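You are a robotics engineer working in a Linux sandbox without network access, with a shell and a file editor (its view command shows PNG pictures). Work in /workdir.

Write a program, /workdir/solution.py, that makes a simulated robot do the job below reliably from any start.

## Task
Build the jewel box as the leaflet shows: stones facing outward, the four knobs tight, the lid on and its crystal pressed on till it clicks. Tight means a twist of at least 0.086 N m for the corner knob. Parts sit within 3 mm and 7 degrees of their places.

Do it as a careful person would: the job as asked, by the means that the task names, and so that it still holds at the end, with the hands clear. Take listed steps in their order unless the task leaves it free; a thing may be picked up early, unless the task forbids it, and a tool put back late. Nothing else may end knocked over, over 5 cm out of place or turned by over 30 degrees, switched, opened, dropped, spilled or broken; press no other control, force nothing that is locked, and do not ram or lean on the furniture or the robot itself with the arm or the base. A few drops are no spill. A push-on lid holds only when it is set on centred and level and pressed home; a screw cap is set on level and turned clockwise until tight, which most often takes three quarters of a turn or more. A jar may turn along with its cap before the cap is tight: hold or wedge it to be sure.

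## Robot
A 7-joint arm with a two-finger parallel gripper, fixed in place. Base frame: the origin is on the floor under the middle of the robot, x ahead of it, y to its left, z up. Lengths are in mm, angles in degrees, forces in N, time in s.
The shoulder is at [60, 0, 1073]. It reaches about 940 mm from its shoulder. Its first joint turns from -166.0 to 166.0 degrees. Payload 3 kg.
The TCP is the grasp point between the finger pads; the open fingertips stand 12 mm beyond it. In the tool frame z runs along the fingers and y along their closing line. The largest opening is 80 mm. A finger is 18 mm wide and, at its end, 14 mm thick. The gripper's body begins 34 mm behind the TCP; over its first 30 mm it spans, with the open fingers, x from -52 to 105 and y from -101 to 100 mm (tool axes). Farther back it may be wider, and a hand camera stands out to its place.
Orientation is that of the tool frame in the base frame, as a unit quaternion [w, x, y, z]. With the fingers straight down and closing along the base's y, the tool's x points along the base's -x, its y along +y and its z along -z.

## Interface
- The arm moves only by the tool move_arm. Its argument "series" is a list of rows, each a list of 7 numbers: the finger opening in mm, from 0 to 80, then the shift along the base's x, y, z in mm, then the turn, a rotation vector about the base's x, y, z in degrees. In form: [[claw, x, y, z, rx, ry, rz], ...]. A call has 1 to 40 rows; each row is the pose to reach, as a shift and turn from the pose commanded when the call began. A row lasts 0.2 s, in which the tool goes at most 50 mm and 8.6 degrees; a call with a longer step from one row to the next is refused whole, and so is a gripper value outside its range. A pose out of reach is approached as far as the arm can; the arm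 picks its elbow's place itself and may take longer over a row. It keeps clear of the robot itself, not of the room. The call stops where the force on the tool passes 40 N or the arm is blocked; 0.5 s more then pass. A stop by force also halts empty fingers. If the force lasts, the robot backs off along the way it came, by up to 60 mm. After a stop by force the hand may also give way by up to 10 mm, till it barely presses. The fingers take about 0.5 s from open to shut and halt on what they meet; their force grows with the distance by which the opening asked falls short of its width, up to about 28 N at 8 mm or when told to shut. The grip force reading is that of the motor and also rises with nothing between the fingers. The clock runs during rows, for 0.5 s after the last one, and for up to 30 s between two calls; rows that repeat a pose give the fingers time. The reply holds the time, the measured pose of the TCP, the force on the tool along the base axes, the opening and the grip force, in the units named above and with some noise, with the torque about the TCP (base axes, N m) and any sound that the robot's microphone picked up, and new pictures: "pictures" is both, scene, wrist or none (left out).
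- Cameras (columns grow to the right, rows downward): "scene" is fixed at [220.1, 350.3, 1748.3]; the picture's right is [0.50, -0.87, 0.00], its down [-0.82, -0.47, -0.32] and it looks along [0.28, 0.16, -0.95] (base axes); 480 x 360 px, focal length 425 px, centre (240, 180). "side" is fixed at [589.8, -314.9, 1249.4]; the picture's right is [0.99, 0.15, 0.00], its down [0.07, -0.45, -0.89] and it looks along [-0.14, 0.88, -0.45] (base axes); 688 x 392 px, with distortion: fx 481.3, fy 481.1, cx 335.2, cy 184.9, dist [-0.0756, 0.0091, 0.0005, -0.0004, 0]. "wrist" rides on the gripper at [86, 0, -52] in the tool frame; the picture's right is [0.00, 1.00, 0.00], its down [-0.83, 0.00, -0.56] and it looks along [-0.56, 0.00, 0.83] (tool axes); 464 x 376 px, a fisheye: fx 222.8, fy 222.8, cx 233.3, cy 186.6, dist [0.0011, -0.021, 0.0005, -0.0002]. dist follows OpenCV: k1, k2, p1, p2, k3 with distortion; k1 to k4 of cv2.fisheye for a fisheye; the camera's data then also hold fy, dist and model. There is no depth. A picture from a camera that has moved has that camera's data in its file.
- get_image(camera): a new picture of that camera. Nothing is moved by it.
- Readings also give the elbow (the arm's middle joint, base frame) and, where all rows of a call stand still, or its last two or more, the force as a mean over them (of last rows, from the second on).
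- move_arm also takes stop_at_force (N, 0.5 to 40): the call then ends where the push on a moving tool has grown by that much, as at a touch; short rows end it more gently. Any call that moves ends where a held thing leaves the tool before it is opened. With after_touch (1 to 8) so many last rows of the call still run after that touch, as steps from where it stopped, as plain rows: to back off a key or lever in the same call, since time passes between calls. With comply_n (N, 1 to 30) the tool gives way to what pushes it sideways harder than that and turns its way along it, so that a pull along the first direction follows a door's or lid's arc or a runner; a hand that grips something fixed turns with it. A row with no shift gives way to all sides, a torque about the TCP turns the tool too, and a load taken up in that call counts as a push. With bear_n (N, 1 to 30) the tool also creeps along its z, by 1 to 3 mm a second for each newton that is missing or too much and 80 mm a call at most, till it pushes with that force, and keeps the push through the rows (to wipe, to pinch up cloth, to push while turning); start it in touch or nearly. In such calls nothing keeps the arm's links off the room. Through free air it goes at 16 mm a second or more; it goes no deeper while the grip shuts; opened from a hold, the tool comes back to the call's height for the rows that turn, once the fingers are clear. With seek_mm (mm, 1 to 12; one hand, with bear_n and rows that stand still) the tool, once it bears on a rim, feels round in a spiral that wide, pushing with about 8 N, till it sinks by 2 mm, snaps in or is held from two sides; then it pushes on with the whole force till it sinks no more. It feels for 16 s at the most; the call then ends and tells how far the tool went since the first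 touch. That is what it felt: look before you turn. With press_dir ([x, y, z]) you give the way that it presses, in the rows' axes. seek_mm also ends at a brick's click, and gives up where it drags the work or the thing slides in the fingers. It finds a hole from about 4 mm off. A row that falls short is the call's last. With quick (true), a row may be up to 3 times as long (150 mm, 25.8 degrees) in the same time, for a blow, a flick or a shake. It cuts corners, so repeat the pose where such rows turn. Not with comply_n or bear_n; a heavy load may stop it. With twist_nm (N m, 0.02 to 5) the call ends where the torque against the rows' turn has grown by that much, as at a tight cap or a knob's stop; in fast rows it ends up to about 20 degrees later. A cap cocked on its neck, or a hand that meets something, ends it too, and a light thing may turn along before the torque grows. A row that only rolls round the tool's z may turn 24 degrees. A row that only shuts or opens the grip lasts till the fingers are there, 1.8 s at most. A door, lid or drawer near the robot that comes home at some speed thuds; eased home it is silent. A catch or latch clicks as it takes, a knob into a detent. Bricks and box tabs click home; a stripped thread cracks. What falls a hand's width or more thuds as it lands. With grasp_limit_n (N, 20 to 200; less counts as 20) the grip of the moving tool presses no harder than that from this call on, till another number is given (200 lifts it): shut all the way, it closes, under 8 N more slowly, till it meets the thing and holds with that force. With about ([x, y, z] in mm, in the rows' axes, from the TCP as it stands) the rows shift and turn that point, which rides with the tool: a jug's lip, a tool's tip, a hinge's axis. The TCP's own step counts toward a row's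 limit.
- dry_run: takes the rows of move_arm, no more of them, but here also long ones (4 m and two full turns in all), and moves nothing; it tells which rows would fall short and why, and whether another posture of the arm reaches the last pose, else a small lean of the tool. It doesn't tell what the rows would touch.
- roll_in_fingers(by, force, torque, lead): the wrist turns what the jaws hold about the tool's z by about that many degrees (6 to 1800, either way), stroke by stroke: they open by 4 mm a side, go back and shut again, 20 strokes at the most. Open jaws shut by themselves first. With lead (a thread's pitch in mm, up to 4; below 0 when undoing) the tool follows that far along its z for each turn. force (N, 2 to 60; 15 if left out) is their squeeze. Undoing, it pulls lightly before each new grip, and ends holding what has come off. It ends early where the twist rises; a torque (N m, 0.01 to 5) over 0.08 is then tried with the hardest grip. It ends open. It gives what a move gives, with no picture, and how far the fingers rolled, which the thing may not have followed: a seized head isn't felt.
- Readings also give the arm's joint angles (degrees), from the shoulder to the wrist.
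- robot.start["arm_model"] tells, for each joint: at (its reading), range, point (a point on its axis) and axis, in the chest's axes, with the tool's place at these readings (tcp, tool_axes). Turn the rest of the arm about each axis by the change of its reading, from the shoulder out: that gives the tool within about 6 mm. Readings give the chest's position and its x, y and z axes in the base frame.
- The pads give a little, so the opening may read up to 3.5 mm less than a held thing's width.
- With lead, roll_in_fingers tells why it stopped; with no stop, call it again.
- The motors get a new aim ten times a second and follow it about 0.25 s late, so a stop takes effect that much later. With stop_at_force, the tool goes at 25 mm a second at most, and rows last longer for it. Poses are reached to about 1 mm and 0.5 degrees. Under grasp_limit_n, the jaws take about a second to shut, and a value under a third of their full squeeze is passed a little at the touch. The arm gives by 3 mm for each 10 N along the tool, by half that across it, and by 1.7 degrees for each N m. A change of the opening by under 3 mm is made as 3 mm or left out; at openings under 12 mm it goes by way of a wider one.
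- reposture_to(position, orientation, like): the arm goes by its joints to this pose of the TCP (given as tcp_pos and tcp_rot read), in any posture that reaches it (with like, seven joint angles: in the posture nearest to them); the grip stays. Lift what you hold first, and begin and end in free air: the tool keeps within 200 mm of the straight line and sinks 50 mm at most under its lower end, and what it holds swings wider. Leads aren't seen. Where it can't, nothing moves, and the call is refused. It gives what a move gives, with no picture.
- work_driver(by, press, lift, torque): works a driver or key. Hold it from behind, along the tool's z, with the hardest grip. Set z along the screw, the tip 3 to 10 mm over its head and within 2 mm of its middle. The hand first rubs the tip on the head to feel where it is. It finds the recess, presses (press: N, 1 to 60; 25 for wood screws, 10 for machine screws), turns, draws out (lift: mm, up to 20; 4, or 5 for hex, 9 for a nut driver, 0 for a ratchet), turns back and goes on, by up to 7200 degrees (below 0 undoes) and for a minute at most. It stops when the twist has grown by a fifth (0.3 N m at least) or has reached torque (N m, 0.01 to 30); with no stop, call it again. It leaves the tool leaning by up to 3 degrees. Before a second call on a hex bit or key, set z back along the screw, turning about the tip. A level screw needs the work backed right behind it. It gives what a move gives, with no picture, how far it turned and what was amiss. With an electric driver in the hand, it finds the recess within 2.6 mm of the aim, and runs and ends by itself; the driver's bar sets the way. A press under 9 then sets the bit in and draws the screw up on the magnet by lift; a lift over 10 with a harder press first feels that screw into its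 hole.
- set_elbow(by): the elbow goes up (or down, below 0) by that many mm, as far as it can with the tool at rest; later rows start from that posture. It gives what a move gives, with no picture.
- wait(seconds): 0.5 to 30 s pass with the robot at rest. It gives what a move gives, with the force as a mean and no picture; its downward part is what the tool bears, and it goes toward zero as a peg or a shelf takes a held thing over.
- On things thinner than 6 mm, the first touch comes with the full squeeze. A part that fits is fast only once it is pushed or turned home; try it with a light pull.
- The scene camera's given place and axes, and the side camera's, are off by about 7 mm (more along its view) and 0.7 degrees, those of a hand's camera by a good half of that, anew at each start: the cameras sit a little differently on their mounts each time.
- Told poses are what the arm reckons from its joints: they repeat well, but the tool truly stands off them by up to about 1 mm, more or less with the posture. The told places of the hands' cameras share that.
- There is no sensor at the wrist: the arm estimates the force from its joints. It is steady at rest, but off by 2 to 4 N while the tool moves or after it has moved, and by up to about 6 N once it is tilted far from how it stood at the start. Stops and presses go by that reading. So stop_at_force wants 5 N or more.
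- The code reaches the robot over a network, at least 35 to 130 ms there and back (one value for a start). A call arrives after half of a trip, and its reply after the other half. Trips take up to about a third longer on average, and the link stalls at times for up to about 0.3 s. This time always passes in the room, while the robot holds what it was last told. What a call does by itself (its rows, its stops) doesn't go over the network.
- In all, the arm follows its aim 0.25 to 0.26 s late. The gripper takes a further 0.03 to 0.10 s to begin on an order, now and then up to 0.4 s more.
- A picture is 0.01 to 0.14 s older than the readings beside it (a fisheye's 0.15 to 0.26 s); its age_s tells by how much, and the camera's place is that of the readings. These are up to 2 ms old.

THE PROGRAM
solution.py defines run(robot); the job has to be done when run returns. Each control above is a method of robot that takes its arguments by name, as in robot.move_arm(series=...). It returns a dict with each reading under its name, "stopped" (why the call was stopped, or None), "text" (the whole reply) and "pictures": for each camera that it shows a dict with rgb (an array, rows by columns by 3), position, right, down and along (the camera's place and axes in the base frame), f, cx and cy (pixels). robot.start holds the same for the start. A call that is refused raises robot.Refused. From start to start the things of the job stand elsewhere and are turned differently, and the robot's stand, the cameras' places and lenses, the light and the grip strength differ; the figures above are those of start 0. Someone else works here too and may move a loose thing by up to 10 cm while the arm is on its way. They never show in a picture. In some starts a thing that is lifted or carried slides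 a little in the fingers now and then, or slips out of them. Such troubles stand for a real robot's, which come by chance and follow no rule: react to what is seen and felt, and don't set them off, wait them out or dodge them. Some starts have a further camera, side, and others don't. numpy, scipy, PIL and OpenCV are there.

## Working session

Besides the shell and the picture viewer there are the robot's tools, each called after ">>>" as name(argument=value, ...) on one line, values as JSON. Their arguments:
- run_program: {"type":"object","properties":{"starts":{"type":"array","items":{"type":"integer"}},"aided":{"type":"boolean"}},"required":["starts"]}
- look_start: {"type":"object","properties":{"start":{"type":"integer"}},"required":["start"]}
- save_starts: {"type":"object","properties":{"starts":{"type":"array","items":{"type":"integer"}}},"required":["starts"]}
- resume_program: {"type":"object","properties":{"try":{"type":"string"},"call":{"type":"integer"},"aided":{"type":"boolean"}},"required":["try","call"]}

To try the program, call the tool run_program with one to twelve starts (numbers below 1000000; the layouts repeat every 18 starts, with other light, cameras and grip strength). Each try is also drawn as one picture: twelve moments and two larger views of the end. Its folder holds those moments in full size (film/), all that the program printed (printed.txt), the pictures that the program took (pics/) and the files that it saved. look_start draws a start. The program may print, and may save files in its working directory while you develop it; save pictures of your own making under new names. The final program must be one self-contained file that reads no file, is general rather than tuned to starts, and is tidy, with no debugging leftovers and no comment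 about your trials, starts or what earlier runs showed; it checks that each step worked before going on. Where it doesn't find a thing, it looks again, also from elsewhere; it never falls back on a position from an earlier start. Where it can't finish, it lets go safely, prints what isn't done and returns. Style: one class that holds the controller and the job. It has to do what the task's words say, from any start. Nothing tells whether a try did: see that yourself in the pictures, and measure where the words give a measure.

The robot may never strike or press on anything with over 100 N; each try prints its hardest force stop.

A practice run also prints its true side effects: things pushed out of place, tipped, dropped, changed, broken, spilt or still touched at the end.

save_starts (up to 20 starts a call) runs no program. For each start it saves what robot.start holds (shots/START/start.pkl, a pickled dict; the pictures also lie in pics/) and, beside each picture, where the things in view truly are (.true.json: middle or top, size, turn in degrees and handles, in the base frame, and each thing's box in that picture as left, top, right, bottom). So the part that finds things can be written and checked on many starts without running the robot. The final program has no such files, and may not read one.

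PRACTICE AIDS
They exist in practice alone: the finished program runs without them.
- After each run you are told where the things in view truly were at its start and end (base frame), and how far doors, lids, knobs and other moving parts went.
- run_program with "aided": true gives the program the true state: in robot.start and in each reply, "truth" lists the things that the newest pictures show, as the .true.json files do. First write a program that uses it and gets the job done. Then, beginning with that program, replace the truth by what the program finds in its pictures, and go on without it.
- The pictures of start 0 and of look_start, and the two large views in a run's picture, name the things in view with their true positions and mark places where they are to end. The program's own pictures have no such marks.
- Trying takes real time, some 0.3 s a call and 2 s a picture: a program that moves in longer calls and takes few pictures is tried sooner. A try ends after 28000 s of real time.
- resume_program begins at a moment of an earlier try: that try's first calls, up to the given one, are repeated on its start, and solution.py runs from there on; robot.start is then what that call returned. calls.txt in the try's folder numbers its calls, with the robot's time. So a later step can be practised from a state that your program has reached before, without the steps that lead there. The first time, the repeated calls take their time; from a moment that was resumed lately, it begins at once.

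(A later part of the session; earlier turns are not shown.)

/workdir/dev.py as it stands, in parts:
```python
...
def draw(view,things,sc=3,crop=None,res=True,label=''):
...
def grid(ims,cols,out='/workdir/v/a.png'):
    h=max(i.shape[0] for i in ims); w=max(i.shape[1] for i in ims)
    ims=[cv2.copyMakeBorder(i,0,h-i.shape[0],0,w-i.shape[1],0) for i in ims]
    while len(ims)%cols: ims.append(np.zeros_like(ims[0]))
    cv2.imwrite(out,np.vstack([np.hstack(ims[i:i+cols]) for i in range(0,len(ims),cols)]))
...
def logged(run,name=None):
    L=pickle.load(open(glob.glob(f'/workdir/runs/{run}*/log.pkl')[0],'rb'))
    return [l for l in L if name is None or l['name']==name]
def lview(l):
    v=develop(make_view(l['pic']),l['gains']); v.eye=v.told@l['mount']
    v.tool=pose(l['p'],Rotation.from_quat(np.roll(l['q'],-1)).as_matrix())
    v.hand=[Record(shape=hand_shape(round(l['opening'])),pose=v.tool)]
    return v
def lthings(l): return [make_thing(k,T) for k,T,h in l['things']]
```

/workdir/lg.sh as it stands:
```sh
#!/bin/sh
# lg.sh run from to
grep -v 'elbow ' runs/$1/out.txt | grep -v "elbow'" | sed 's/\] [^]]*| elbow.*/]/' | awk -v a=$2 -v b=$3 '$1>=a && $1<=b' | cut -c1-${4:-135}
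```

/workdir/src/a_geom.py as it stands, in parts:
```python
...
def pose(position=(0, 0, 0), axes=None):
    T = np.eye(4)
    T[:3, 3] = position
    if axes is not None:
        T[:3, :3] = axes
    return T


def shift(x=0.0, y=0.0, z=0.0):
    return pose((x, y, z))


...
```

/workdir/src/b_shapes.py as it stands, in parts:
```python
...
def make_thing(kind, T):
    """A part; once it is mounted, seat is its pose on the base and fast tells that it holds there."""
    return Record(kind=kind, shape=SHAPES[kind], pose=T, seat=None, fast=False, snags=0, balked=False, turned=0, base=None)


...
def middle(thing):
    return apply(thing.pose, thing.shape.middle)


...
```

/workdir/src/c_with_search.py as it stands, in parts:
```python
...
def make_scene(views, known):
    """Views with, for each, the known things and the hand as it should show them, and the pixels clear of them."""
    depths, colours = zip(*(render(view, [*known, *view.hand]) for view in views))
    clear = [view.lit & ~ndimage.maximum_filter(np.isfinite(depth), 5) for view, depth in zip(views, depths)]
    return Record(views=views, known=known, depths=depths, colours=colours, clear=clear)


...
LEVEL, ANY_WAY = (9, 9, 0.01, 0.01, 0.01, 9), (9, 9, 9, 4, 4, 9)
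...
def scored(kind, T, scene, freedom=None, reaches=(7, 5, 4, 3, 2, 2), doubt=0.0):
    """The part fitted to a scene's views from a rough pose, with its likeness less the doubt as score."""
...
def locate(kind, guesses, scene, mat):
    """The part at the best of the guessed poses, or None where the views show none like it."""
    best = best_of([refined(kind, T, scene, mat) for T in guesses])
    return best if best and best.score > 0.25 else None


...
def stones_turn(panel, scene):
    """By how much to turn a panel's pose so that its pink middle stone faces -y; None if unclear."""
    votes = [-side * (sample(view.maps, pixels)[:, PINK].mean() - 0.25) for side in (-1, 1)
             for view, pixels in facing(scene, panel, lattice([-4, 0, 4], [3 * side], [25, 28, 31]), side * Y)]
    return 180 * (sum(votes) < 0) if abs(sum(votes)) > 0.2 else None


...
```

View /workdir/v/p.png

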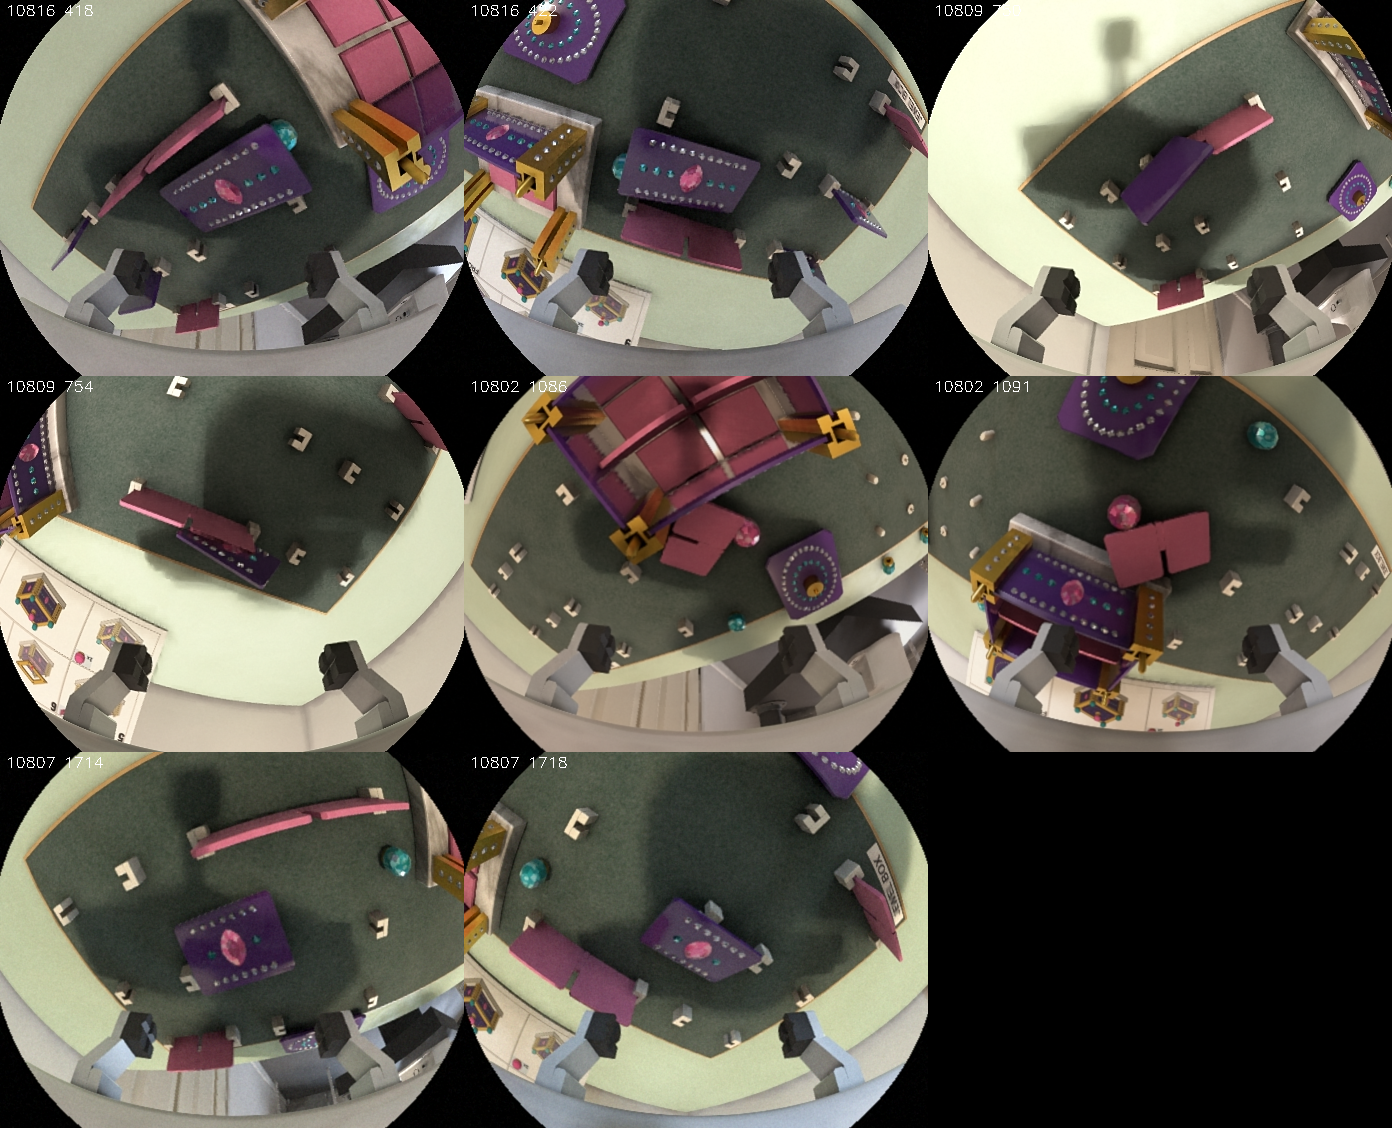

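```bash
cd /workdir; sh lg.sh 029_start10807 393 600 130 | head -36; echo; sh lg.sh 029_start10807 1250 1420 130 | head -30; for k in 10800 10802 10805 10806 10807 10809 10812 10813 10815 10816; do echo == $k; grep -E " regrasp | seen (long|short)|slipped" runs/029_start$k/out.txt | grep -A2 -E " regrasp [0-9]" | grep -v '^--' | cut -c1-95 | head -0; done
```

```text
 393 DROP 0.25 33.61 
 393 SETBACK dropped on purpose [237.3 675.  861. ] [ 92.6  42.6 -20.8  90.5  18.   50.3 -69.5] 50.3, -69.5]
 395 == long panel:4 t 809 
 409 seen long panel False 0.81 moved 4 at [234.1 672.6 776. ] tilt 0 
 420 seen long panel False 0.79 moved 1 at [234.  673.2 776. ] tilt 0 
 420 STOCK 0 
 446 base 0.79 0.66 0.47 [ 0.4 -0.2 -0.1] 
 446 stock ['base' 'frame' 'lid' 'long panel' 'short panel' 'short panel' 'long divider' 'short divider' 'knob' 'knob' 'knob' 'kno
 462 seen long panel False 0.72 moved 1 at [212.4 694.3 776. ] tilt 0 
 471 seen long panel False 0.79 moved 0 at [212.6 694.7 776. ] tilt 0 
 471 STOCK 1 
 493 base 0.74 0.62 0.39 [ 0.3  0.  -0.1] 
 493 stock ['base' 'frame' 'lid' 'long panel' 'short panel' 'short panel' 'long divider' 'short divider' 'knob' 'knob' 'knob' 'kno
 506 seen long panel False 0.78 moved 8 at [217.6 689.2 776. ] tilt 0 
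 518 seen long panel False 0.83 moved 1 at [217.1 690.  776. ] tilt 0 
 518 STOCK 2 
 541 base 0.78 0.67 0.46 [ 0.5 -0.1 -0. ] 
 541 stock ['base' 'frame' 'lid' 'long panel' 'short panel' 'short panel' 'long divider' 'short divider' 'knob' 'knob' 'knob' 'kno
 554 seen long panel False 0.71 moved 1 at [211.7 695.1 776. ] tilt 0 
 561 seen long panel False 0.77 moved 2 at [210.7 696.3 776. ] tilt 0 
 561 STOCK 3 
 579 base 0.74 0.62 0.40 [ 0.3  0.2 -0. ] 
 579 stock ['base' 'frame' 'lid' 'long panel' 'short panel' 'short panel' 'long divider' 'short divider' 'knob' 'knob' 'knob' 'kno
 579 SETBACK no long panel is to be found [265.8 668.5 948.9] [78.3 38.3 -9.7 79.9 13.9 69.8 40.2] 40.2]
 583 == long panel:4 t 1068 
 593 seen long panel False 0.80 moved 8 at [218.3 688.4 776. ] tilt 0 
 600 seen long panel False 0.84 moved 0 at [218.8 688.3 776. ] tilt 0 
 600 STOCK 0 

1254 base 0.74 0.62 0.40 [ 0.2  0.2 -0. ] 
1254 stock ['base' 'frame' 'lid' 'long panel' 'short panel' 'short panel' 'long divider' 'short divider' 'knob' 'knob' 'knob' 'kno
1254 SETBACK no long panel is to be found [266.  668.6 948.8] [78.  38.2 -9.4 80.1 14.1 69.6 39.7] 39.7]
1259 == long panel:4 t 1966 
1269 seen long panel True 0.91 moved 10 at [226.  680.7 776.2] tilt 0 
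1269 plan 0.37 
1274 pre 0.76 1.00 [ 0.4 -0.4  0.3] 
1278 shut 4.00 4 -0.22 
1282 base 0.88 0.75 0.56 [ 0.  -0.2  0.1] 
1290 lower 0.94 [0.4 0.5 0.1] [1.1 0.6 1.3] 
1301 base 0.81 0.68 0.49 [0.2 0.2 0. ] 
1310 probe 0.43 
1310 == long panel:5 t 2059 
1324 seen long panel True 0.90 moved 0 at [141.9 622.5 776. ] tilt 0 
1324 plan 4.04 
1332 pre 0.70 1.00 [ 0.6 -0.9 -0. ] 
1336 shut 4.00 4 0.05 
1338 !! stopped in row 6: the held thing left the tool; the commanded pose is now the measured one None [141.1 622.3 849.9] [ 0.7 
1338 SETBACK the long panel slipped out of the fingers [141.1 622.3 849.9] [107.7  36.6 -25.9 103.9  10.   49.5 -55.8] 0] | chest 
1341 == long panel:5 t 2104 
1354 seen long panel True 0.86 moved 0 at [141.7 621.2 775.8] tilt 3 
1354 plan 4.14 
1363 pre 0.75 1.00 [-0.   0.4 -0.5] 
1368 shut 4.00 4 0.15 
1377 base 0.76 0.68 0.50 [-1.   0.2 -0.2] 
1385 lower 0.98 [0.2 0.1 0. ] [-1.1 -0.2  1.3] 
1397 base 0.76 0.64 0.51 [ 0.1 -0.4  0.1] 
1414 probe 0.62 
1414 == short panel:6 t 2210 
== 10800
== 10802
== 10805
== 10806
== 10807
== 10809
== 10812
== 10813
== 10815
== 10816
```

```bash
cd /workdir; cat dev.py | head -80; cat src/c_vision.py
```

```text
import glob,pickle,sys,os
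for f in sorted(glob.glob('/workdir/src/*.py')): exec(compile(open(f).read(),f,'exec'))
np.set_printoptions(precision=2,suppress=True,linewidth=150)
def draw(view,things,sc=3,crop=None,res=True,label=''):
    im=cv2.resize((np.clip(view.rgb,0,1)*255).astype(np.uint8)[:,:,::-1],None,fx=sc,fy=sc,interpolation=cv2.INTER_CUBIC)
    for t in things:
        e=visible_edges(view,t,[o for o in things if o is not t])
        for p,o in zip(e.pixels,e.outline):
            cv2.circle(im,tuple(int(round(c*16)) for c in (p+.5)*sc-.5),12,(0,255,0) if o else (255,255,0),-1,cv2.LINE_AA,4)
    if crop is not None:
        c,r=crop; c=project(view,np.array(c,float)) if len(c)==3 else np.array(c)
        im=cv2.getRectSubPix(im,(int(2*r*sc),int(2*r*sc)),tuple(map(float,np.clip(c,0,np.array(view.size)-1)*sc)))
    cv2.putText(im,label,(3,12),0,.45,(0,255,255),1)
    return im
def grid(ims,cols,out='/workdir/v/a.png'):
    h=max(i.shape[0] for i in ims); w=max(i.shape[1] for i in ims)
    ims=[cv2.copyMakeBorder(i,0,h-i.shape[0],0,w-i.shape[1],0) for i in ims]
    while len(ims)%cols: ims.append(np.zeros_like(ims[0]))
    cv2.imwrite(out,np.vstack([np.hstack(ims[i:i+cols]) for i in range(0,len(ims),cols)]))
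def ortho(view,T,xr,yr,z,sc):
    xs=np.arange(xr[0],xr[1],1/sc); ys=np.arange(yr[1],yr[0],-1/sc)
    P=np.stack([*np.meshgrid(xs,ys),np.full((len(ys),len(xs)),z)],-1)
    return (np.clip(sample(view.rgb,project(view,apply(T,P))),0,1)*255).astype(np.uint8)[:,:,::-1].copy()
def show(T): return np.r_[T[:3,3],bearing(T[:3,0]),angle_between(T[:3,2],Z)]
def tune(builder,params,T,views,others=(),free=(9,9,.01,.01,.01,9),steps=(1,.5,.25,.12),reach=3):
    params=dict(params); th=Record(shape=builder(**params),pose=T)
    def score(p):
        t=Record(shape=builder(**p),pose=th.pose); w=np.concatenate([edge_equations(v,t,others,reach)[3] for v in views]); return w.mean()
    for st in steps:
        fit(th,views,others,free,(4,3,2,2)); best=score(params)
        for k in params:
            for sg in (1,-1):
                for _ in range(8):
                    p=dict(params); p[k]+=sg*st; s=score(p)
                    if s>best: best,params=s,p
                    else: break
        th.shape=builder(**params)
    print({k:round(v,2) for k,v in params.items()},round(best,3),show(th.pose)); return th

import json,time
def truth0(i):
    T={}
    for f in glob.glob(f'/workdir/shots/{i}/pics/*.true.json'):
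        for t in json.load(open(f))['things']: T[(t['name'],tuple(t['centre']))]=t
    return list(T.values())
def true_mat(i):
    f=[t for t in truth0(i) if t['name']=='top frame'][0]
    return flat(*f['centre'][:2],748,f['yaw'])@shift(-289,-69.5,0)
def wrist_view(l,m=np.eye(4),gains=np.ones(3)):
    v=develop(make_view(l['pic']),gains); v.eye=v.told@m
    v.tool=pose(l['p'],Rotation.from_quat(np.roll(l['q'],-1)).as_matrix())
    v.hand=[Record(shape=hand_shape(l['opening']),pose=v.eye@inverse(m)@inverse(v.told)@v.tool)]
    return v

KIND={'marble base':'base','corner post':'post','top frame':'frame','jewel box lid':'lid','corner knob':'knob'}
def versus(t,truth):
    c=[u for u in truth if KIND.get(u['name'],u['name'])==t.kind]
    if not c: return None
    u=min(c,key=lambda u:np.linalg.norm(middle(t)-u['centre']))
    if np.linalg.norm(middle(t)-u['centre'])>40: return None
    return np.r_[middle(t)-u['centre'],wrap(bearing(t.pose[:3,0])-u['yaw'],{'post':90,'knob':.001}.get(t.kind,180)),tilt(t),u['tilt']]
def falsecol(v):
    pal=np.float32([(0,200,255),(255,255,0),(160,100,255),(255,0,120),(120,120,120),(0,50,0),(0,0,0)])
    return np.clip(v.maps[...,:7]@pal[:v.maps.shape[2]],0,255).astype(np.uint8)
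def rgb8(v,g=1): return (np.clip(v.rgb*g,0,1)*255).astype(np.uint8)[:,:,::-1].copy()
def logged(run,name=None):
    L=pickle.load(open(glob.glob(f'/workdir/runs/{run}*/log.pkl')[0],'rb'))
    return [l for l in L if name is None or l['name']==name]
def lview(l):
    v=develop(make_view(l['pic']),l['gains']); v.eye=v.told@l['mount']
    v.tool=pose(l['p'],Rotation.from_quat(np.roll(l['q'],-1)).as_matrix())
    v.hand=[Record(shape=hand_shape(round(l['opening'])),pose=v.tool)]
    return v
def lthings(l): return [make_thing(k,T) for k,T,h in l['things']]


# ---------------------------------------------------------------- pictures

def ramp(value, low, high):
    return np.clip((value - low) / (high - low), 0, 1)


def colour_maps(rgb):
    """How much each pixel of a white-balanced picture looks like each material, from 0 to 1."""
    hue, sat, val = cv2.split(cv2.cvtColor(cv2.GaussianBlur(rgb, (0, 0), 0.7), cv2.COLOR_RGB2HSV))

    def near(centre, width, fade):
        return ramp(np.abs(wrap(hue - centre)), width + fade, width)

    lit = ramp(val, 0.03, 0.07)
    faded_pink = near(320, 25, 10) * ramp(sat, 0.1, 0.22) * ramp(val, 0.8, 0.95)
    purple = near(268, 30, 15) * ramp(sat, 0.1, 0.27) * lit * (1 - faded_pink)
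    return np.dstack([
        near(45, 13, 10) * ramp(sat, 0.36, 0.55) * lit,
        near(183, 22, 14) * ramp(sat, 0.17, 0.36) * lit,
        np.maximum(near(335, 20, 12) * ramp(sat, 0.18, 0.35) * lit, faded_pink),
        cv2.morphologyEx(purple, cv2.MORPH_CLOSE, cv2.getStructuringElement(cv2.MORPH_ELLIPSE, (9, 9))),
        ramp(sat, 0.3, 0.18) * ramp(val, 0.25, 0.45),
        near(130, 45, 25) * ramp(sat, 0.04, 0.09) * ramp(sat, 0.45, 0.3) * ramp(val, 0.6, 0.45)]).astype(np.float32)


def make_view(picture):
    """A picture with its camera: told is the camera's reported pose and eye the corrected one."""
    axes = Rotation.from_matrix(np.column_stack([picture[k] for k in ("right", "down", "along")])).as_matrix()
    raw = np.asarray(picture["rgb"], np.float32) / 255
    view = Record(told=pose(picture["position"], axes), eye=pose(picture["position"], axes), raw=raw, hand=[],
                  size=raw.shape[1::-1], focal=np.array([picture["f"], picture.get("fy", picture["f"])]),
                  centre=np.array([picture["cx"], picture["cy"]]), model=picture.get("model"), dist=picture.get("dist"))
    view.lit = in_picture(view, np.dstack(np.meshgrid(*map(np.arange, view.size))))
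    return view


def develop(view, gains):
    rgb = np.minimum(view.raw * np.float32(gains / np.min(gains)), 1)
    view.rgb, view.maps = cv2.GaussianBlur(rgb, (0, 0), 0.6), colour_maps(rgb)
    return view


def project(view, points):
    local = (points - view.eye[:3, 3]) @ view.eye[:3, :3]
    off = np.maximum(np.hypot(local[..., 0], local[..., 1]), 1e-9)
    if view.model == "fisheye":
        theta = np.minimum(np.arctan2(off, local[..., 2]), 1.6)
        radius = theta * np.polyval([*view.dist[::-1], 1], theta ** 2)
    else:
        radius = off / np.maximum(local[..., 2], 1e-3)
    return local[..., :2] * (radius / off)[..., None] * view.focal + view.centre


def in_picture(view, pixels, border=4):
    inside = (pixels > border).all(-1) & (pixels < np.array(view.size) - 1 - border).all(-1)
    if view.model == "fisheye":
        inside &= np.linalg.norm(pixels - view.centre, axis=-1) < 228 - border
    return inside


@functools.lru_cache
def sight_lines(size, focal, centre, dist):
    """The direction that each pixel of the fisheye sees, in the camera's axes."""
    off = (np.dstack(np.meshgrid(*map(np.arange, size))) - centre) / focal
    theta = np.linspace(0, 1.6, 400)
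    theta = np.interp(np.linalg.norm(off, axis=2), theta * np.polyval([*dist[::-1], 1], theta ** 2), theta)
    return np.dstack([unit(off) * np.sin(theta)[..., None], np.cos(theta)]).astype(np.float32)


def render(view, things):
    """For each pixel, the distance to the nearest of the things and that thing's colour there."""
    rays = sight_lines(view.size, tuple(view.focal), tuple(view.centre), tuple(view.dist))
    depth, colour = np.full(rays.shape[:2], np.inf, np.float32), np.full(rays.shape[:2], -1, np.int8)
    for thing in things:
        camera = inverse(thing.pose) @ view.eye
        for body in thing.shape.solids:
            pixels = project(view, apply(thing.pose, body.wire))
            (left, top), (right, bottom) = np.clip([pixels.min(0) - 1, pixels.max(0) + 2], 0, view.size).astype(int)
            window = np.s_[top:bottom, left:right]
            rate = rays[window] @ (body.planes[:, :3] @ camera[:3, :3]).T.astype(np.float32) + 1e-9
            cross = -(body.planes @ camera[:, 3]).astype(np.float32) / rate
            enter, leave = np.where(rate < 0, cross, 0).max(2), np.where(rate > 0, cross, np.inf).min(2)
            nearer = (enter < leave) & (enter < depth[window])
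            depth[window][nearer], colour[window][nearer] = enter[nearer], body.colour
    return depth, colour


def sample(image, pixels):
    flat_pixels = np.clip(pixels, -9, 9999).reshape(-1, 2).astype(np.float32)
    count = len(flat_pixels)
    grid = np.resize(flat_pixels, (count // 1024 + 1, 1024, 2))
    values = cv2.remap(image, grid, None, cv2.INTER_LINEAR, borderMode=cv2.BORDER_REPLICATE)
    return values.reshape(-1, *image.shape[2:])[:count].reshape(*pixels.shape[:-1], *image.shape[2:])


def hidden(view, points, things):
    """Which points are covered by the hand or by one of the things."""
    eye = view.eye[:3, 3]
    covered = np.zeros(len(points), bool)
    sight = points - eye
    length = np.linalg.norm(sight, axis=1)
    for thing in [*things, *view.hand]:
        to_thing = apply(thing.pose, thing.shape.middle) - eye
        nearest = np.clip(sight @ to_thing / length ** 2, 0, 1)[:, None] * sight
        close = np.flatnonzero(~covered & (np.linalg.norm(nearest - to_thing, axis=1) < thing.shape.radius))
        if len(close):
            back = inverse(thing.pose)
            local, local_eye = apply(back, points[close]), apply(back, eye)
            for body in thing.shape.solids:
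                covered[close] |= blocks(body, local, local_eye)
    return covered


def visible_edges(view, thing, others):
    """The shape's edge points that this view should show, with the outward direction in the picture."""
    form, axes = thing.shape, thing.pose[:3, :3]
    at, n1, n2 = apply(thing.pose, form.at), form.n1 @ axes.T, form.n2 @ axes.T
    to_eye = unit(view.eye[:3, 3] - at)
    face1, face2 = (n1 * to_eye).sum(1), (n2 * to_eye).sum(1)
    outline = (face1 > 0) != (face2 > 0)
    crease = (np.minimum(face1, face2) > 0.15) & ((n1 * n2).sum(1) < 0.5)
    keep = np.flatnonzero((outline | crease) & in_picture(view, project(view, at)))
    keep = keep[~hidden(view, at[keep], [thing, *others])]
    at = at[keep]
    pixels = project(view, at)
    slopes = np.stack([project(view, at + 0.1 * e) - pixels for e in (X, Y, Z)], -1) * 10
    tangent = np.einsum("nij,nj->ni", slopes, form.along[keep] @ axes.T)
    normal = unit(tangent[:, ::-1] * [1, -1])
    slope = np.einsum("ni,nij->nj", normal, slopes)
    sign = np.where((slope * (n1 + n2)[keep]).sum(1) < 0, -1, 1)[:, None]
    return Record(at=at, pixels=pixels, normal=normal * sign, slope=slope * sign, outline=outline[keep],
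                  colours=form.colours[keep])


def find_edges(view, edges, reach):
    """For each expected edge point: how many pixels further out the picture shows it, and how clearly."""
    steps = np.arange(-reach - 3, reach + 3.01, 0.5)
    line = edges.pixels[:, None] + edges.normal[:, None] * steps[:, None]
    rgb = sample(view.rgb, line)
    change = np.linalg.norm(rgb[:, 7:-3] - rgb[:, 3:-7], axis=2)
    own = np.zeros(line.shape[:2], np.float32)
    for colour in np.unique(edges.colours):
        rows = edges.colours == colour
        own[rows] = sample(np.ascontiguousarray(view.maps[..., colour]), line[rows])
    inner, outer = own[:, :-10], own[:, 10:]
    contrast = change / (change + 0.3 * np.linalg.norm(rgb[:, 5:-5], axis=2) + 0.03)
    fitting = np.where(edges.outline[:, None], (0.15 + inner) * (1.3 - outer), 0.1 + 0.6 * np.minimum(inner, outer))
    offsets = steps[6:-6]
    peak = (change[:, 1:-1] >= change[:, :-2]) & (change[:, 1:-1] >= change[:, 2:])
    score = (contrast * fitting)[:, 1:-1] * peak
    best = (score * np.exp(-0.5 * (offsets / reach) ** 2)).argmax(1)
    rows = np.arange(len(best))
    a, b, c = (change[rows, best + k] for k in range(3))
    fine = np.clip(0.25 * (a - c) / np.minimum(a - 2 * b + c, -1e-6), -0.25, 0.25)
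    return offsets[best] + fine, np.minimum(score[rows, best] / 0.4, 1)


def edge_equations(view, thing, others, reach):
    """Edge points, the pixels that each moves per mm, the misses in pixels and their weights."""
    edges = visible_edges(view, thing, others)
    if not len(edges.at):
        return edges.at, edges.slope, np.zeros(0), np.zeros(0)
    miss, clarity = find_edges(view, edges, reach)
    return edges.at, edges.slope, miss, clarity / (1 + (miss / (0.35 * reach)) ** 2)


def motion_rows(at, slope, centre):
    return np.hstack([slope, np.radians(np.cross(at - centre, slope))])


def fit(thing, views, others, freedom, reaches=(6, 4, 3, 2, 2, 2), axes=np.eye(3)):
    """Moves the thing's pose onto the edges in the views. Returns the share of its edges that were found.

    freedom is how far the pose may be expected to go along and about the axes.
    """
    first = thing.pose
    both = np.kron(np.eye(2), axes)
    prior = both @ np.diag(1 / np.square(freedom)) @ both.T
    quality = 0.0
    for reach in reaches:
        normal, right = prior.copy(), -prior @ difference(thing.pose, first)
        found = total = 0
        for view in views:
            at, slope, miss, weight = edge_equations(view, thing, others, reach)
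            rows = motion_rows(at, slope, thing.pose[:3, 3])
            normal += rows.T @ (rows * weight[:, None])
            right += rows.T @ (weight * miss)
            found, total = found + weight.sum(), total + len(weight)
        thing.pose = nudged(thing.pose, np.linalg.solve(normal, right))
        quality = found / max(total, 15 * len(views))
    return quality


def fit_mount(mount, things, views, others=(), reaches=(32, 28, 24, 20, 16, 12, 10, 8, 6, 4, 3, 2, 2, 2, 2)):
    """Fits the camera's true place on its told one, together with things that stand level in all views."""
    size = 6 + 6 * len(things)
    prior = np.diag(1 / np.square([4, 4, 6, 0.6, 0.6, 0.6] + [30, 30, 30, 0.02, 0.02, 30] * len(things)))
    for reach in reaches:
        normal, right = prior.copy(), np.zeros(size)
        right[:6] = -prior[:6, :6] @ difference(mount, np.eye(4))
        for view in views:
            view.eye = view.told @ mount
            for k, thing in enumerate(things):
                rest = [t for t in (*things, *others) if t is not thing]
                at, slope, miss, weight = edge_equations(view, thing, rest, reach)
                rows = np.zeros((len(at), size))
                rows[:, :6] = -motion_rows(at, slope, view.eye[:3, 3]) @ np.kron(np.eye(2), view.told[:3, :3])
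                rows[:, 6 + 6 * k:12 + 6 * k] = motion_rows(at, slope, thing.pose[:3, 3])
                normal += rows.T @ (rows * weight[:, None])
                right += rows.T @ (weight * miss)
        step = np.linalg.solve(normal, right)
        mount = nudged(mount, step[:6])
        for k, thing in enumerate(things):
            thing.pose = nudged(thing.pose, step[6 + 6 * k:12 + 6 * k])
    for view in views:
        view.eye = view.told @ mount
    return mount
```

```bash
cd /workdir; cat > t67.py <<'E'
from dev import *
L=logged('029_start10807')
S=[l for l in L if 395<l['time']<=409.5]; print([l['time'] for l in S])
V=[lview(l) for l in S]; th=lthings(S[-1]); mat=make_thing('mat',S[-1]['mat']); mat.base=th[1]
p=min([t for t in th if t.kind=='long panel'],key=lambda t:np.linalg.norm(middle(t)[:2]-[230,675]))
sc=make_scene(V,[t for t in th if t is not p])
f=locate('long panel',[p.pose],sc,mat); print(middle(f),f.score,stones_turn(f,sc))
for d in range(-24,25,4):
    g=scored('long panel',f.pose@shift(x=d),sc); h=scored('long panel',f.pose@shift(x=d),sc,LEVEL); print(d,round(g.score,3),round(h.score,3),middle(h),stones_turn(h,sc))
grid([draw(v,[f],sc=1.3) for v in V],3)
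E
python t67.py
```

```text
[396.3, 400.8, 409.0]
[234.07 672.63 776.01] 0.8086615173063878 None
-24 0.786 0.79 [217.47 689.41 776.01] None
-20 0.823 0.852 [221.87 684.89 776.01] 0
-16 0.871 0.923 [225.91 680.78 776.01] 0
-12 0.924 0.923 [225.91 680.77 776.01] 0
-8 0.872 0.923 [225.91 680.78 776.01] 0
-4 0.836 0.919 [226.25 680.43 776.01] 0
0 0.809 0.805 [234.28 672.24 776.01] None
4 0.781 0.779 [237.13 669.35 776.01] None
8 0.755 0.75 [240.01 666.42 776.01] None
12 0.727 0.728 [242.24 664.11 776.01] None
16 0.698 0.702 [244.83 661.49 776.01] None
20 0.668 0.673 [247.54 658.7  776.01] None
24 0.638 0.633 [251.26 654.99 776.01] None
```

View /workdir/v/a.png

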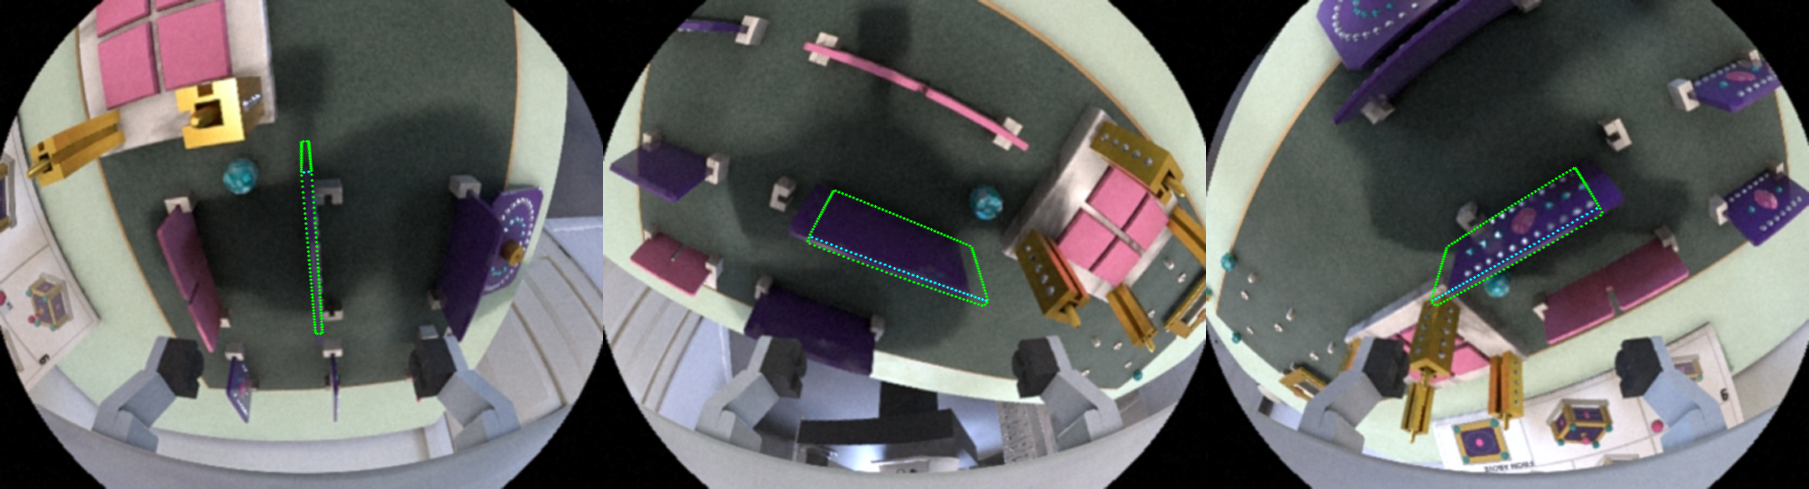

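```bash
cd /workdir; cat ed.py; for k in 10800 10802 10805 10806 10807 10809 10812 10813 10815 10816; do echo == $k; grep -E " regrasp [0-9]| seen (long|short)|slipped| lower " runs/029_start$k/out.txt | awk '/ regrasp /{if(p)print p; p=$0; n=1; next} n==1&&/ lower /{p=p" RACK"; next} n==1{print p" => "$0; p=""; n=0}' | sed 's/seen //; s/moved [0-9]* //' | cut -c1-125; done
```

```text
class F:
    def __init__(s,p): s.p='/workdir/src/'+p; s.s=open(s.p).read()
    def sub(s,a,b):
        assert s.s.count(a)==1,(s.s.count(a),a); s.s=s.s.replace(a,b); s.w()
    def span(s,a,b,new):
        i=s.s.index(a); j=s.s.index(b,i) if b else len(s.s); s.s=s.s[:i]+new+s.s[j:]; s.w()
    def w(s): open(s.p,'w').write(s.s)
== 10800
 238 regrasp 3.37 90.00 [14. 76.] 0  RACK =>  338 long panel True 0.89 at [345.5 637.3 775.3] tilt 0 
 393 regrasp 5.84 87.02 [ 0.  78.2] 2  =>  422 long panel True 0.84 at [282.7 573.  775.3] tilt 0 
 478 regrasp 7.52 66.40 [27.  62.9] 2  =>  508 long panel True 0.94 at [380.8 621.5 775.3] tilt 0 
 564 regrasp 16.36 0.00 [20. 20.] 0  =>  603 short panel True 0.93 at [524.5 264.6 748.8] tilt 105 
 603 regrasp 33.83 105.18 [14.  76.2] 2  =>  639 short panel True 0.83 at [249.  731.6 775.3] tilt 0 
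 666 regrasp 40.34 106.62 [14.  59.4] 30  =>  713 short panel True 0.97 at [631.3 253.5 749.8] tilt 90 
 727 regrasp 0.65 0.00 [0. 0.] 0  =>  761 short panel True 0.83 at [631.  253.7 749.8] tilt 90 
 761 regrasp 43.82 90.00 [14. 14.] 2  =>  794 short panel True 0.79 at [543.3 284.8 749.8] tilt 90 
 794 regrasp 12.14 90.00 [14. 76.] 1  =>  839 short panel True 0.88 at [581.4 328.6 782.3] tilt 90 
 839 regrasp 18.23 90.00 [29. 61.] 0  =>  877 short panel True 0.94 at [505.2 254.5 746.7] tilt 98 
 877 regrasp 38.54 98.39 [38.  49.5] 2  =>  906 short panel True 0.84 at [500.6 248.6 742.2] tilt 91 
 906 regrasp 38.34 90.64 [29. 61.] 3  =>  933 short panel True 0.88 at [500.9 248.7 741.8] tilt 90 
 933 regrasp 38.49 90.00 [47. 43.] 4  =>  970 short panel True 0.82 at [500.7 248.7 741.8] tilt 90 
 970 regrasp 38.85 90.00 [38. 52.] 3  => 1006 short panel True 0.82 at [500.8 248.7 741.8] tilt 90 
1006 regrasp 39.51 90.00 [29. 61.] 2  => 1036 short panel True 0.87 at [500.6 248.6 741.8] tilt 90 
1036 regrasp 40.83 90.00 [47. 43.] 2  => 1072 short panel True 0.82 at [500.7 248.7 741.8] tilt 90 
1072 regrasp 41.14 90.00 [29. 61.] 1  => 1100 short panel True 0.87 at [500.7 248.8 741.8] tilt 90 
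1100 regrasp 62.46 90.00 [14. 14.] 1  => 1127 short panel True 0.82 at [500.8 248.9 741.8] tilt 90 
1127 regrasp 61.84 90.00 [0. 0.] 1  => 1162 short panel True 0.82 at [500.7 248.6 741.8] tilt 90 
1162 regrasp 62.79 90.00 [14. 14.] 1  => 1194 short panel True 0.87 at [500.6 248.7 741.8] tilt 90 
1194 regrasp 64.11 90.00 [27. 27.] 2  => 1230 short panel True 0.82 at [500.8 248.5 741.8] tilt 90 
1230 regrasp 65.41 90.00 [27. 27.] 2  => 1266 long divider True 0.87 at [408.3 701.8 769.8] tilt 0 
== 10802
 280 regrasp 3.65 90.00 [14. 76.] 0  RACK =>  370 long panel True 0.90 at [147.8 530.2 774.7] tilt 0 
 463 regrasp 11.95 86.04 [38.  62.3] 1  =>  503 long panel True 0.88 at [485.5 149.5 796.7] tilt 90 
 503 regrasp 17.60 90.00 [14. 76.] 0  =>  534 long panel True 0.93 at [458.4 203.9 774.7] tilt 0 
 618 regrasp 45.67 90.00 [27. 27.] 1  =>  669 short panel True 0.87 at [ 51.1 624.3 774.7] tilt 0 
 728 regrasp 9.17 90.00 [14. 76.] 2  =>  769 short panel True 0.86 at [486.8 149.1 781.7] tilt 90 
 769 regrasp 4.71 90.00 [70. 20.] 0  RACK =>  811 short panel True 0.84 at [ 50.5 623.8 774.7] tilt 3 
== 10805
  91 regrasp 12.21 0.00 [0. 0.] 0 
  91 regrasp 12.21 0.00 [0. 0.] 0  RACK RACK RACK
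 268 regrasp 35.07 90.00 [14. 14.] 13 
 305 regrasp 5.48 90.00 [14. 76.] 0  RACK =>  399 long panel True 0.87 at [164.4 533.1 774.4] tilt 0 
== 10806
 471 regrasp 4.47 89.89 [ 0.  77.6] 4  =>  521 short panel True 0.85 at [128.9 712.6 775.8] tilt 0 
 574 regrasp 3.01 90.00 [78. 12.] 0  RACK =>  619 short panel True 0.84 at [129.  713.1 775.8] tilt 0 
 702 regrasp 11.03 108.59 [27.  63.3] 2  =>  714 SETBACK the long divider slipped out of the fingers [247.  683.6 784.7] [ 79
 772 regrasp 35.15 90.00 [14. 14.] 4  =>  801 long divider True 0.96 at [560.6 236.  749.8] tilt 90 
 801 regrasp 4.06 90.00 [14. 76.] 1  =>  834 long divider True 0.92 at [241.9 456.  800.8] tilt 90 
 834 regrasp 8.63 90.00 [58. 32.] 0  RACK =>  866 long divider True 0.89 at [287.4 677.9 770.3] tilt 0 
== 10807
 191 regrasp 32.07 90.00 [14. 14.] 8 
 244 regrasp 6.69 90.00 [14. 76.] 0  RACK RACK =>  376 long panel True 0.91 at [205.9 686.3 776. ] tilt 0 
1438 regrasp 18.32 0.00 [30. 30.] 0  => 1484 short panel True 0.86 at [270.4 469.6 776. ] tilt 0 
1575 regrasp 34.01 90.00 [0. 0.] 1  => 1590 SETBACK the short panel slipped out of the fingers [177.9 773.5 831.8] [ 83.4  62
1608 regrasp 36.29 90.00 [14. 14.] 1  => 1624 SETBACK the short panel slipped out of the fingers [166.6 662.8 826.9] [ 72.4  
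1861 regrasp 39.25 90.00 [38. 38.] 3  => 1916 long divider True 0.96 at [271.6 455.7 750. ] tilt 90 
1916 regrasp 8.86 90.00 [14. 76.] 5  => 1954 long divider True 0.92 at [229.5 514.5 801. ] tilt 90 
1954 regrasp 9.49 90.00 [58. 32.] 0  RACK RACK RACK RACK RACK => 2009 long divider True 0.75 at [268.7 749.7 770.5] tilt 0 
== 10809
 257 regrasp 3.62 90.00 [14. 76.] 0  RACK =>  341 long panel True 0.78 at [310.4 523.3 774.1] tilt 0 
 424 regrasp 11.23 90.00 [27. 63.] 1  =>  465 long panel True 0.60 at [617.6 109.8 796.1] tilt 90 
 465 regrasp 5.05 90.00 [70. 20.] 0  RACK =>  509 long panel True 0.82 at [247.6 459.5 774.1] tilt 0 
 792 regrasp 23.60 29.36 [47.  14.1] 4  =>  817 short panel True 0.74 at [351.8 616.7 784.5] tilt 27 
== 10812
 564 regrasp 4.29 91.85 [14. 76.] 3  =>  603 short panel True 0.87 at [441.7 314.7 782. ] tilt 90 
 603 regrasp 6.02 90.00 [47. 43.] 0  RACK =>  646 short panel True 0.81 at [251.8 640.6 775. ] tilt 0 
== 10813
 239 regrasp 32.70 90.00 [14. 14.] 9 
 276 regrasp 6.26 90.00 [47. 43.] 0  RACK =>  355 long panel True 0.86 at [133.8 615.4 776. ] tilt 0 
 549 regrasp 36.79 90.00 [0. 0.] 7  =>  590 short panel True 0.83 at [ 39.2 712.4 776. ] tilt 0 
 656 regrasp 18.06 90.00 [14. 76.] 5  =>  701 short panel True 0.86 at [394.  314.3 783. ] tilt 90 
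 701 regrasp 4.22 90.00 [60. 30.] 0  RACK =>  744 short panel True 0.83 at [ 39.6 712.5 776. ] tilt 0 
 830 regrasp 14.33 109.17 [27.  63.5] 2  =>  875 long divider True 0.92 at [178.6 435.9 801. ] tilt 90 
 875 regrasp 7.63 90.00 [58. 32.] 0  RACK RACK =>  931 long divider True 0.86 at [197.6 680.2 777. ] tilt 7 
== 10815
 400 regrasp 7.40 68.46 [14.  75.7] 3  =>  416 SETBACK the long panel slipped out of the fingers [256.7 523.8 763.9] [ 70.2  
 432 regrasp 4.07 76.04 [14.  75.9] 3  =>  467 long panel True 0.94 at [217.  538.3 763.8] tilt 91 
 467 regrasp 12.51 91.09 [27.  47.6] 4  =>  507 long panel True 0.78 at [529.7 204.6 797.2] tilt 90 
 507 regrasp 3.39 90.00 [70. 20.] 0  RACK =>  551 long panel True 0.86 at [187.9 565.4 774.9] tilt 2 
 715 regrasp 34.47 90.00 [0. 0.] 64  =>  768 short panel True 0.79 at [541.9 202.6 749.7] tilt 90 
 768 regrasp 9.75 90.00 [14. 76.] 2  =>  865 short panel True 0.94 at [567.1 176.1 748. ] tilt 91 
 865 regrasp 11.03 90.87 [29.  70.4] 2  =>  907 short panel True 0.81 at [543.1 202.7 782.2] tilt 90 
 907 regrasp 3.87 90.00 [70. 20.] 0  =>  927 SETBACK the short panel slipped out of the fingers [184.8 687.1 874.7] [ 61.8  3
 944 regrasp 4.38 90.37 [14.  76.8] 2  =>  983 short panel True 0.81 at [582.9 245.4 783.1] tilt 90 
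 983 regrasp 17.31 90.10 [29.  61.1] 0  => 1024 short panel True 0.93 at [561.6 183.3 749.4] tilt 107 
1024 regrasp 35.32 107.31 [14.  75.8] 2  => 1054 short panel True 0.86 at [580.2 168.6 741.7] tilt 90 
1054 regrasp 19.41 90.00 [29. 61.] 0  => 1069 SETBACK the short panel slipped out of the fingers [592.4 156.9 826. ] [   8.7 
1084 regrasp 8.55 90.00 [14. 76.] 2  => 1131 short panel True 0.90 at [521.3 234.6 753. ] tilt 90 
1131 regrasp 6.49 90.41 [14.  78.4] 2  => 1170 short panel True 0.84 at [542.7 203.4 782.2] tilt 90 
1170 regrasp 4.22 90.00 [60. 30.] 0  RACK => 1212 short panel True 0.85 at [158.4 726.1 775.2] tilt 0 
1450 regrasp 2.00 88.05 [ 0.  74.2] 3  => 1479 short divider True 0.92 at [111.5 644.4 762.3] tilt 89 
1479 regrasp 3.27 88.82 [ 0.  72.7] 3  => 1525 short divider True 0.93 at [536.6 196.6 785.2] tilt 90 
1525 regrasp 3.38 90.00 [78. 12.] 0  RACK => 1566 short divider True 0.89 at [ 94.1 663.  769.7] tilt 0 
== 10816
 708 regrasp 12.62 109.92 [27.  63.3] 2  =>  728 SETBACK the long divider slipped out of the fingers [467.5 422.  916. ] [  4
 745 regrasp 7.60 92.91 [ 0.  76.1] 2  =>  788 long divider True 0.93 at [612.9  85.2 746.6] tilt 90 
 788 regrasp 11.40 89.87 [27.  68.8] 1  =>  832 long divider True 0.92 at [598.6  98.3 748.1] tilt 91 
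 832 regrasp 11.90 91.39 [27.  70.2] 1  =>  872 long divider True 0.94 at [548.1 179.  749.3] tilt 90 
 872 regrasp 12.63 90.00 [27. 63.] 1  =>  910 long divider True 0.93 at [572.5 122.9 800.3] tilt 90 
 910 regrasp 6.51 90.00 [58. 32.] 0  RACK =>  956 long divider True 0.91 at [283.  572.3 769.8] tilt 0 
```

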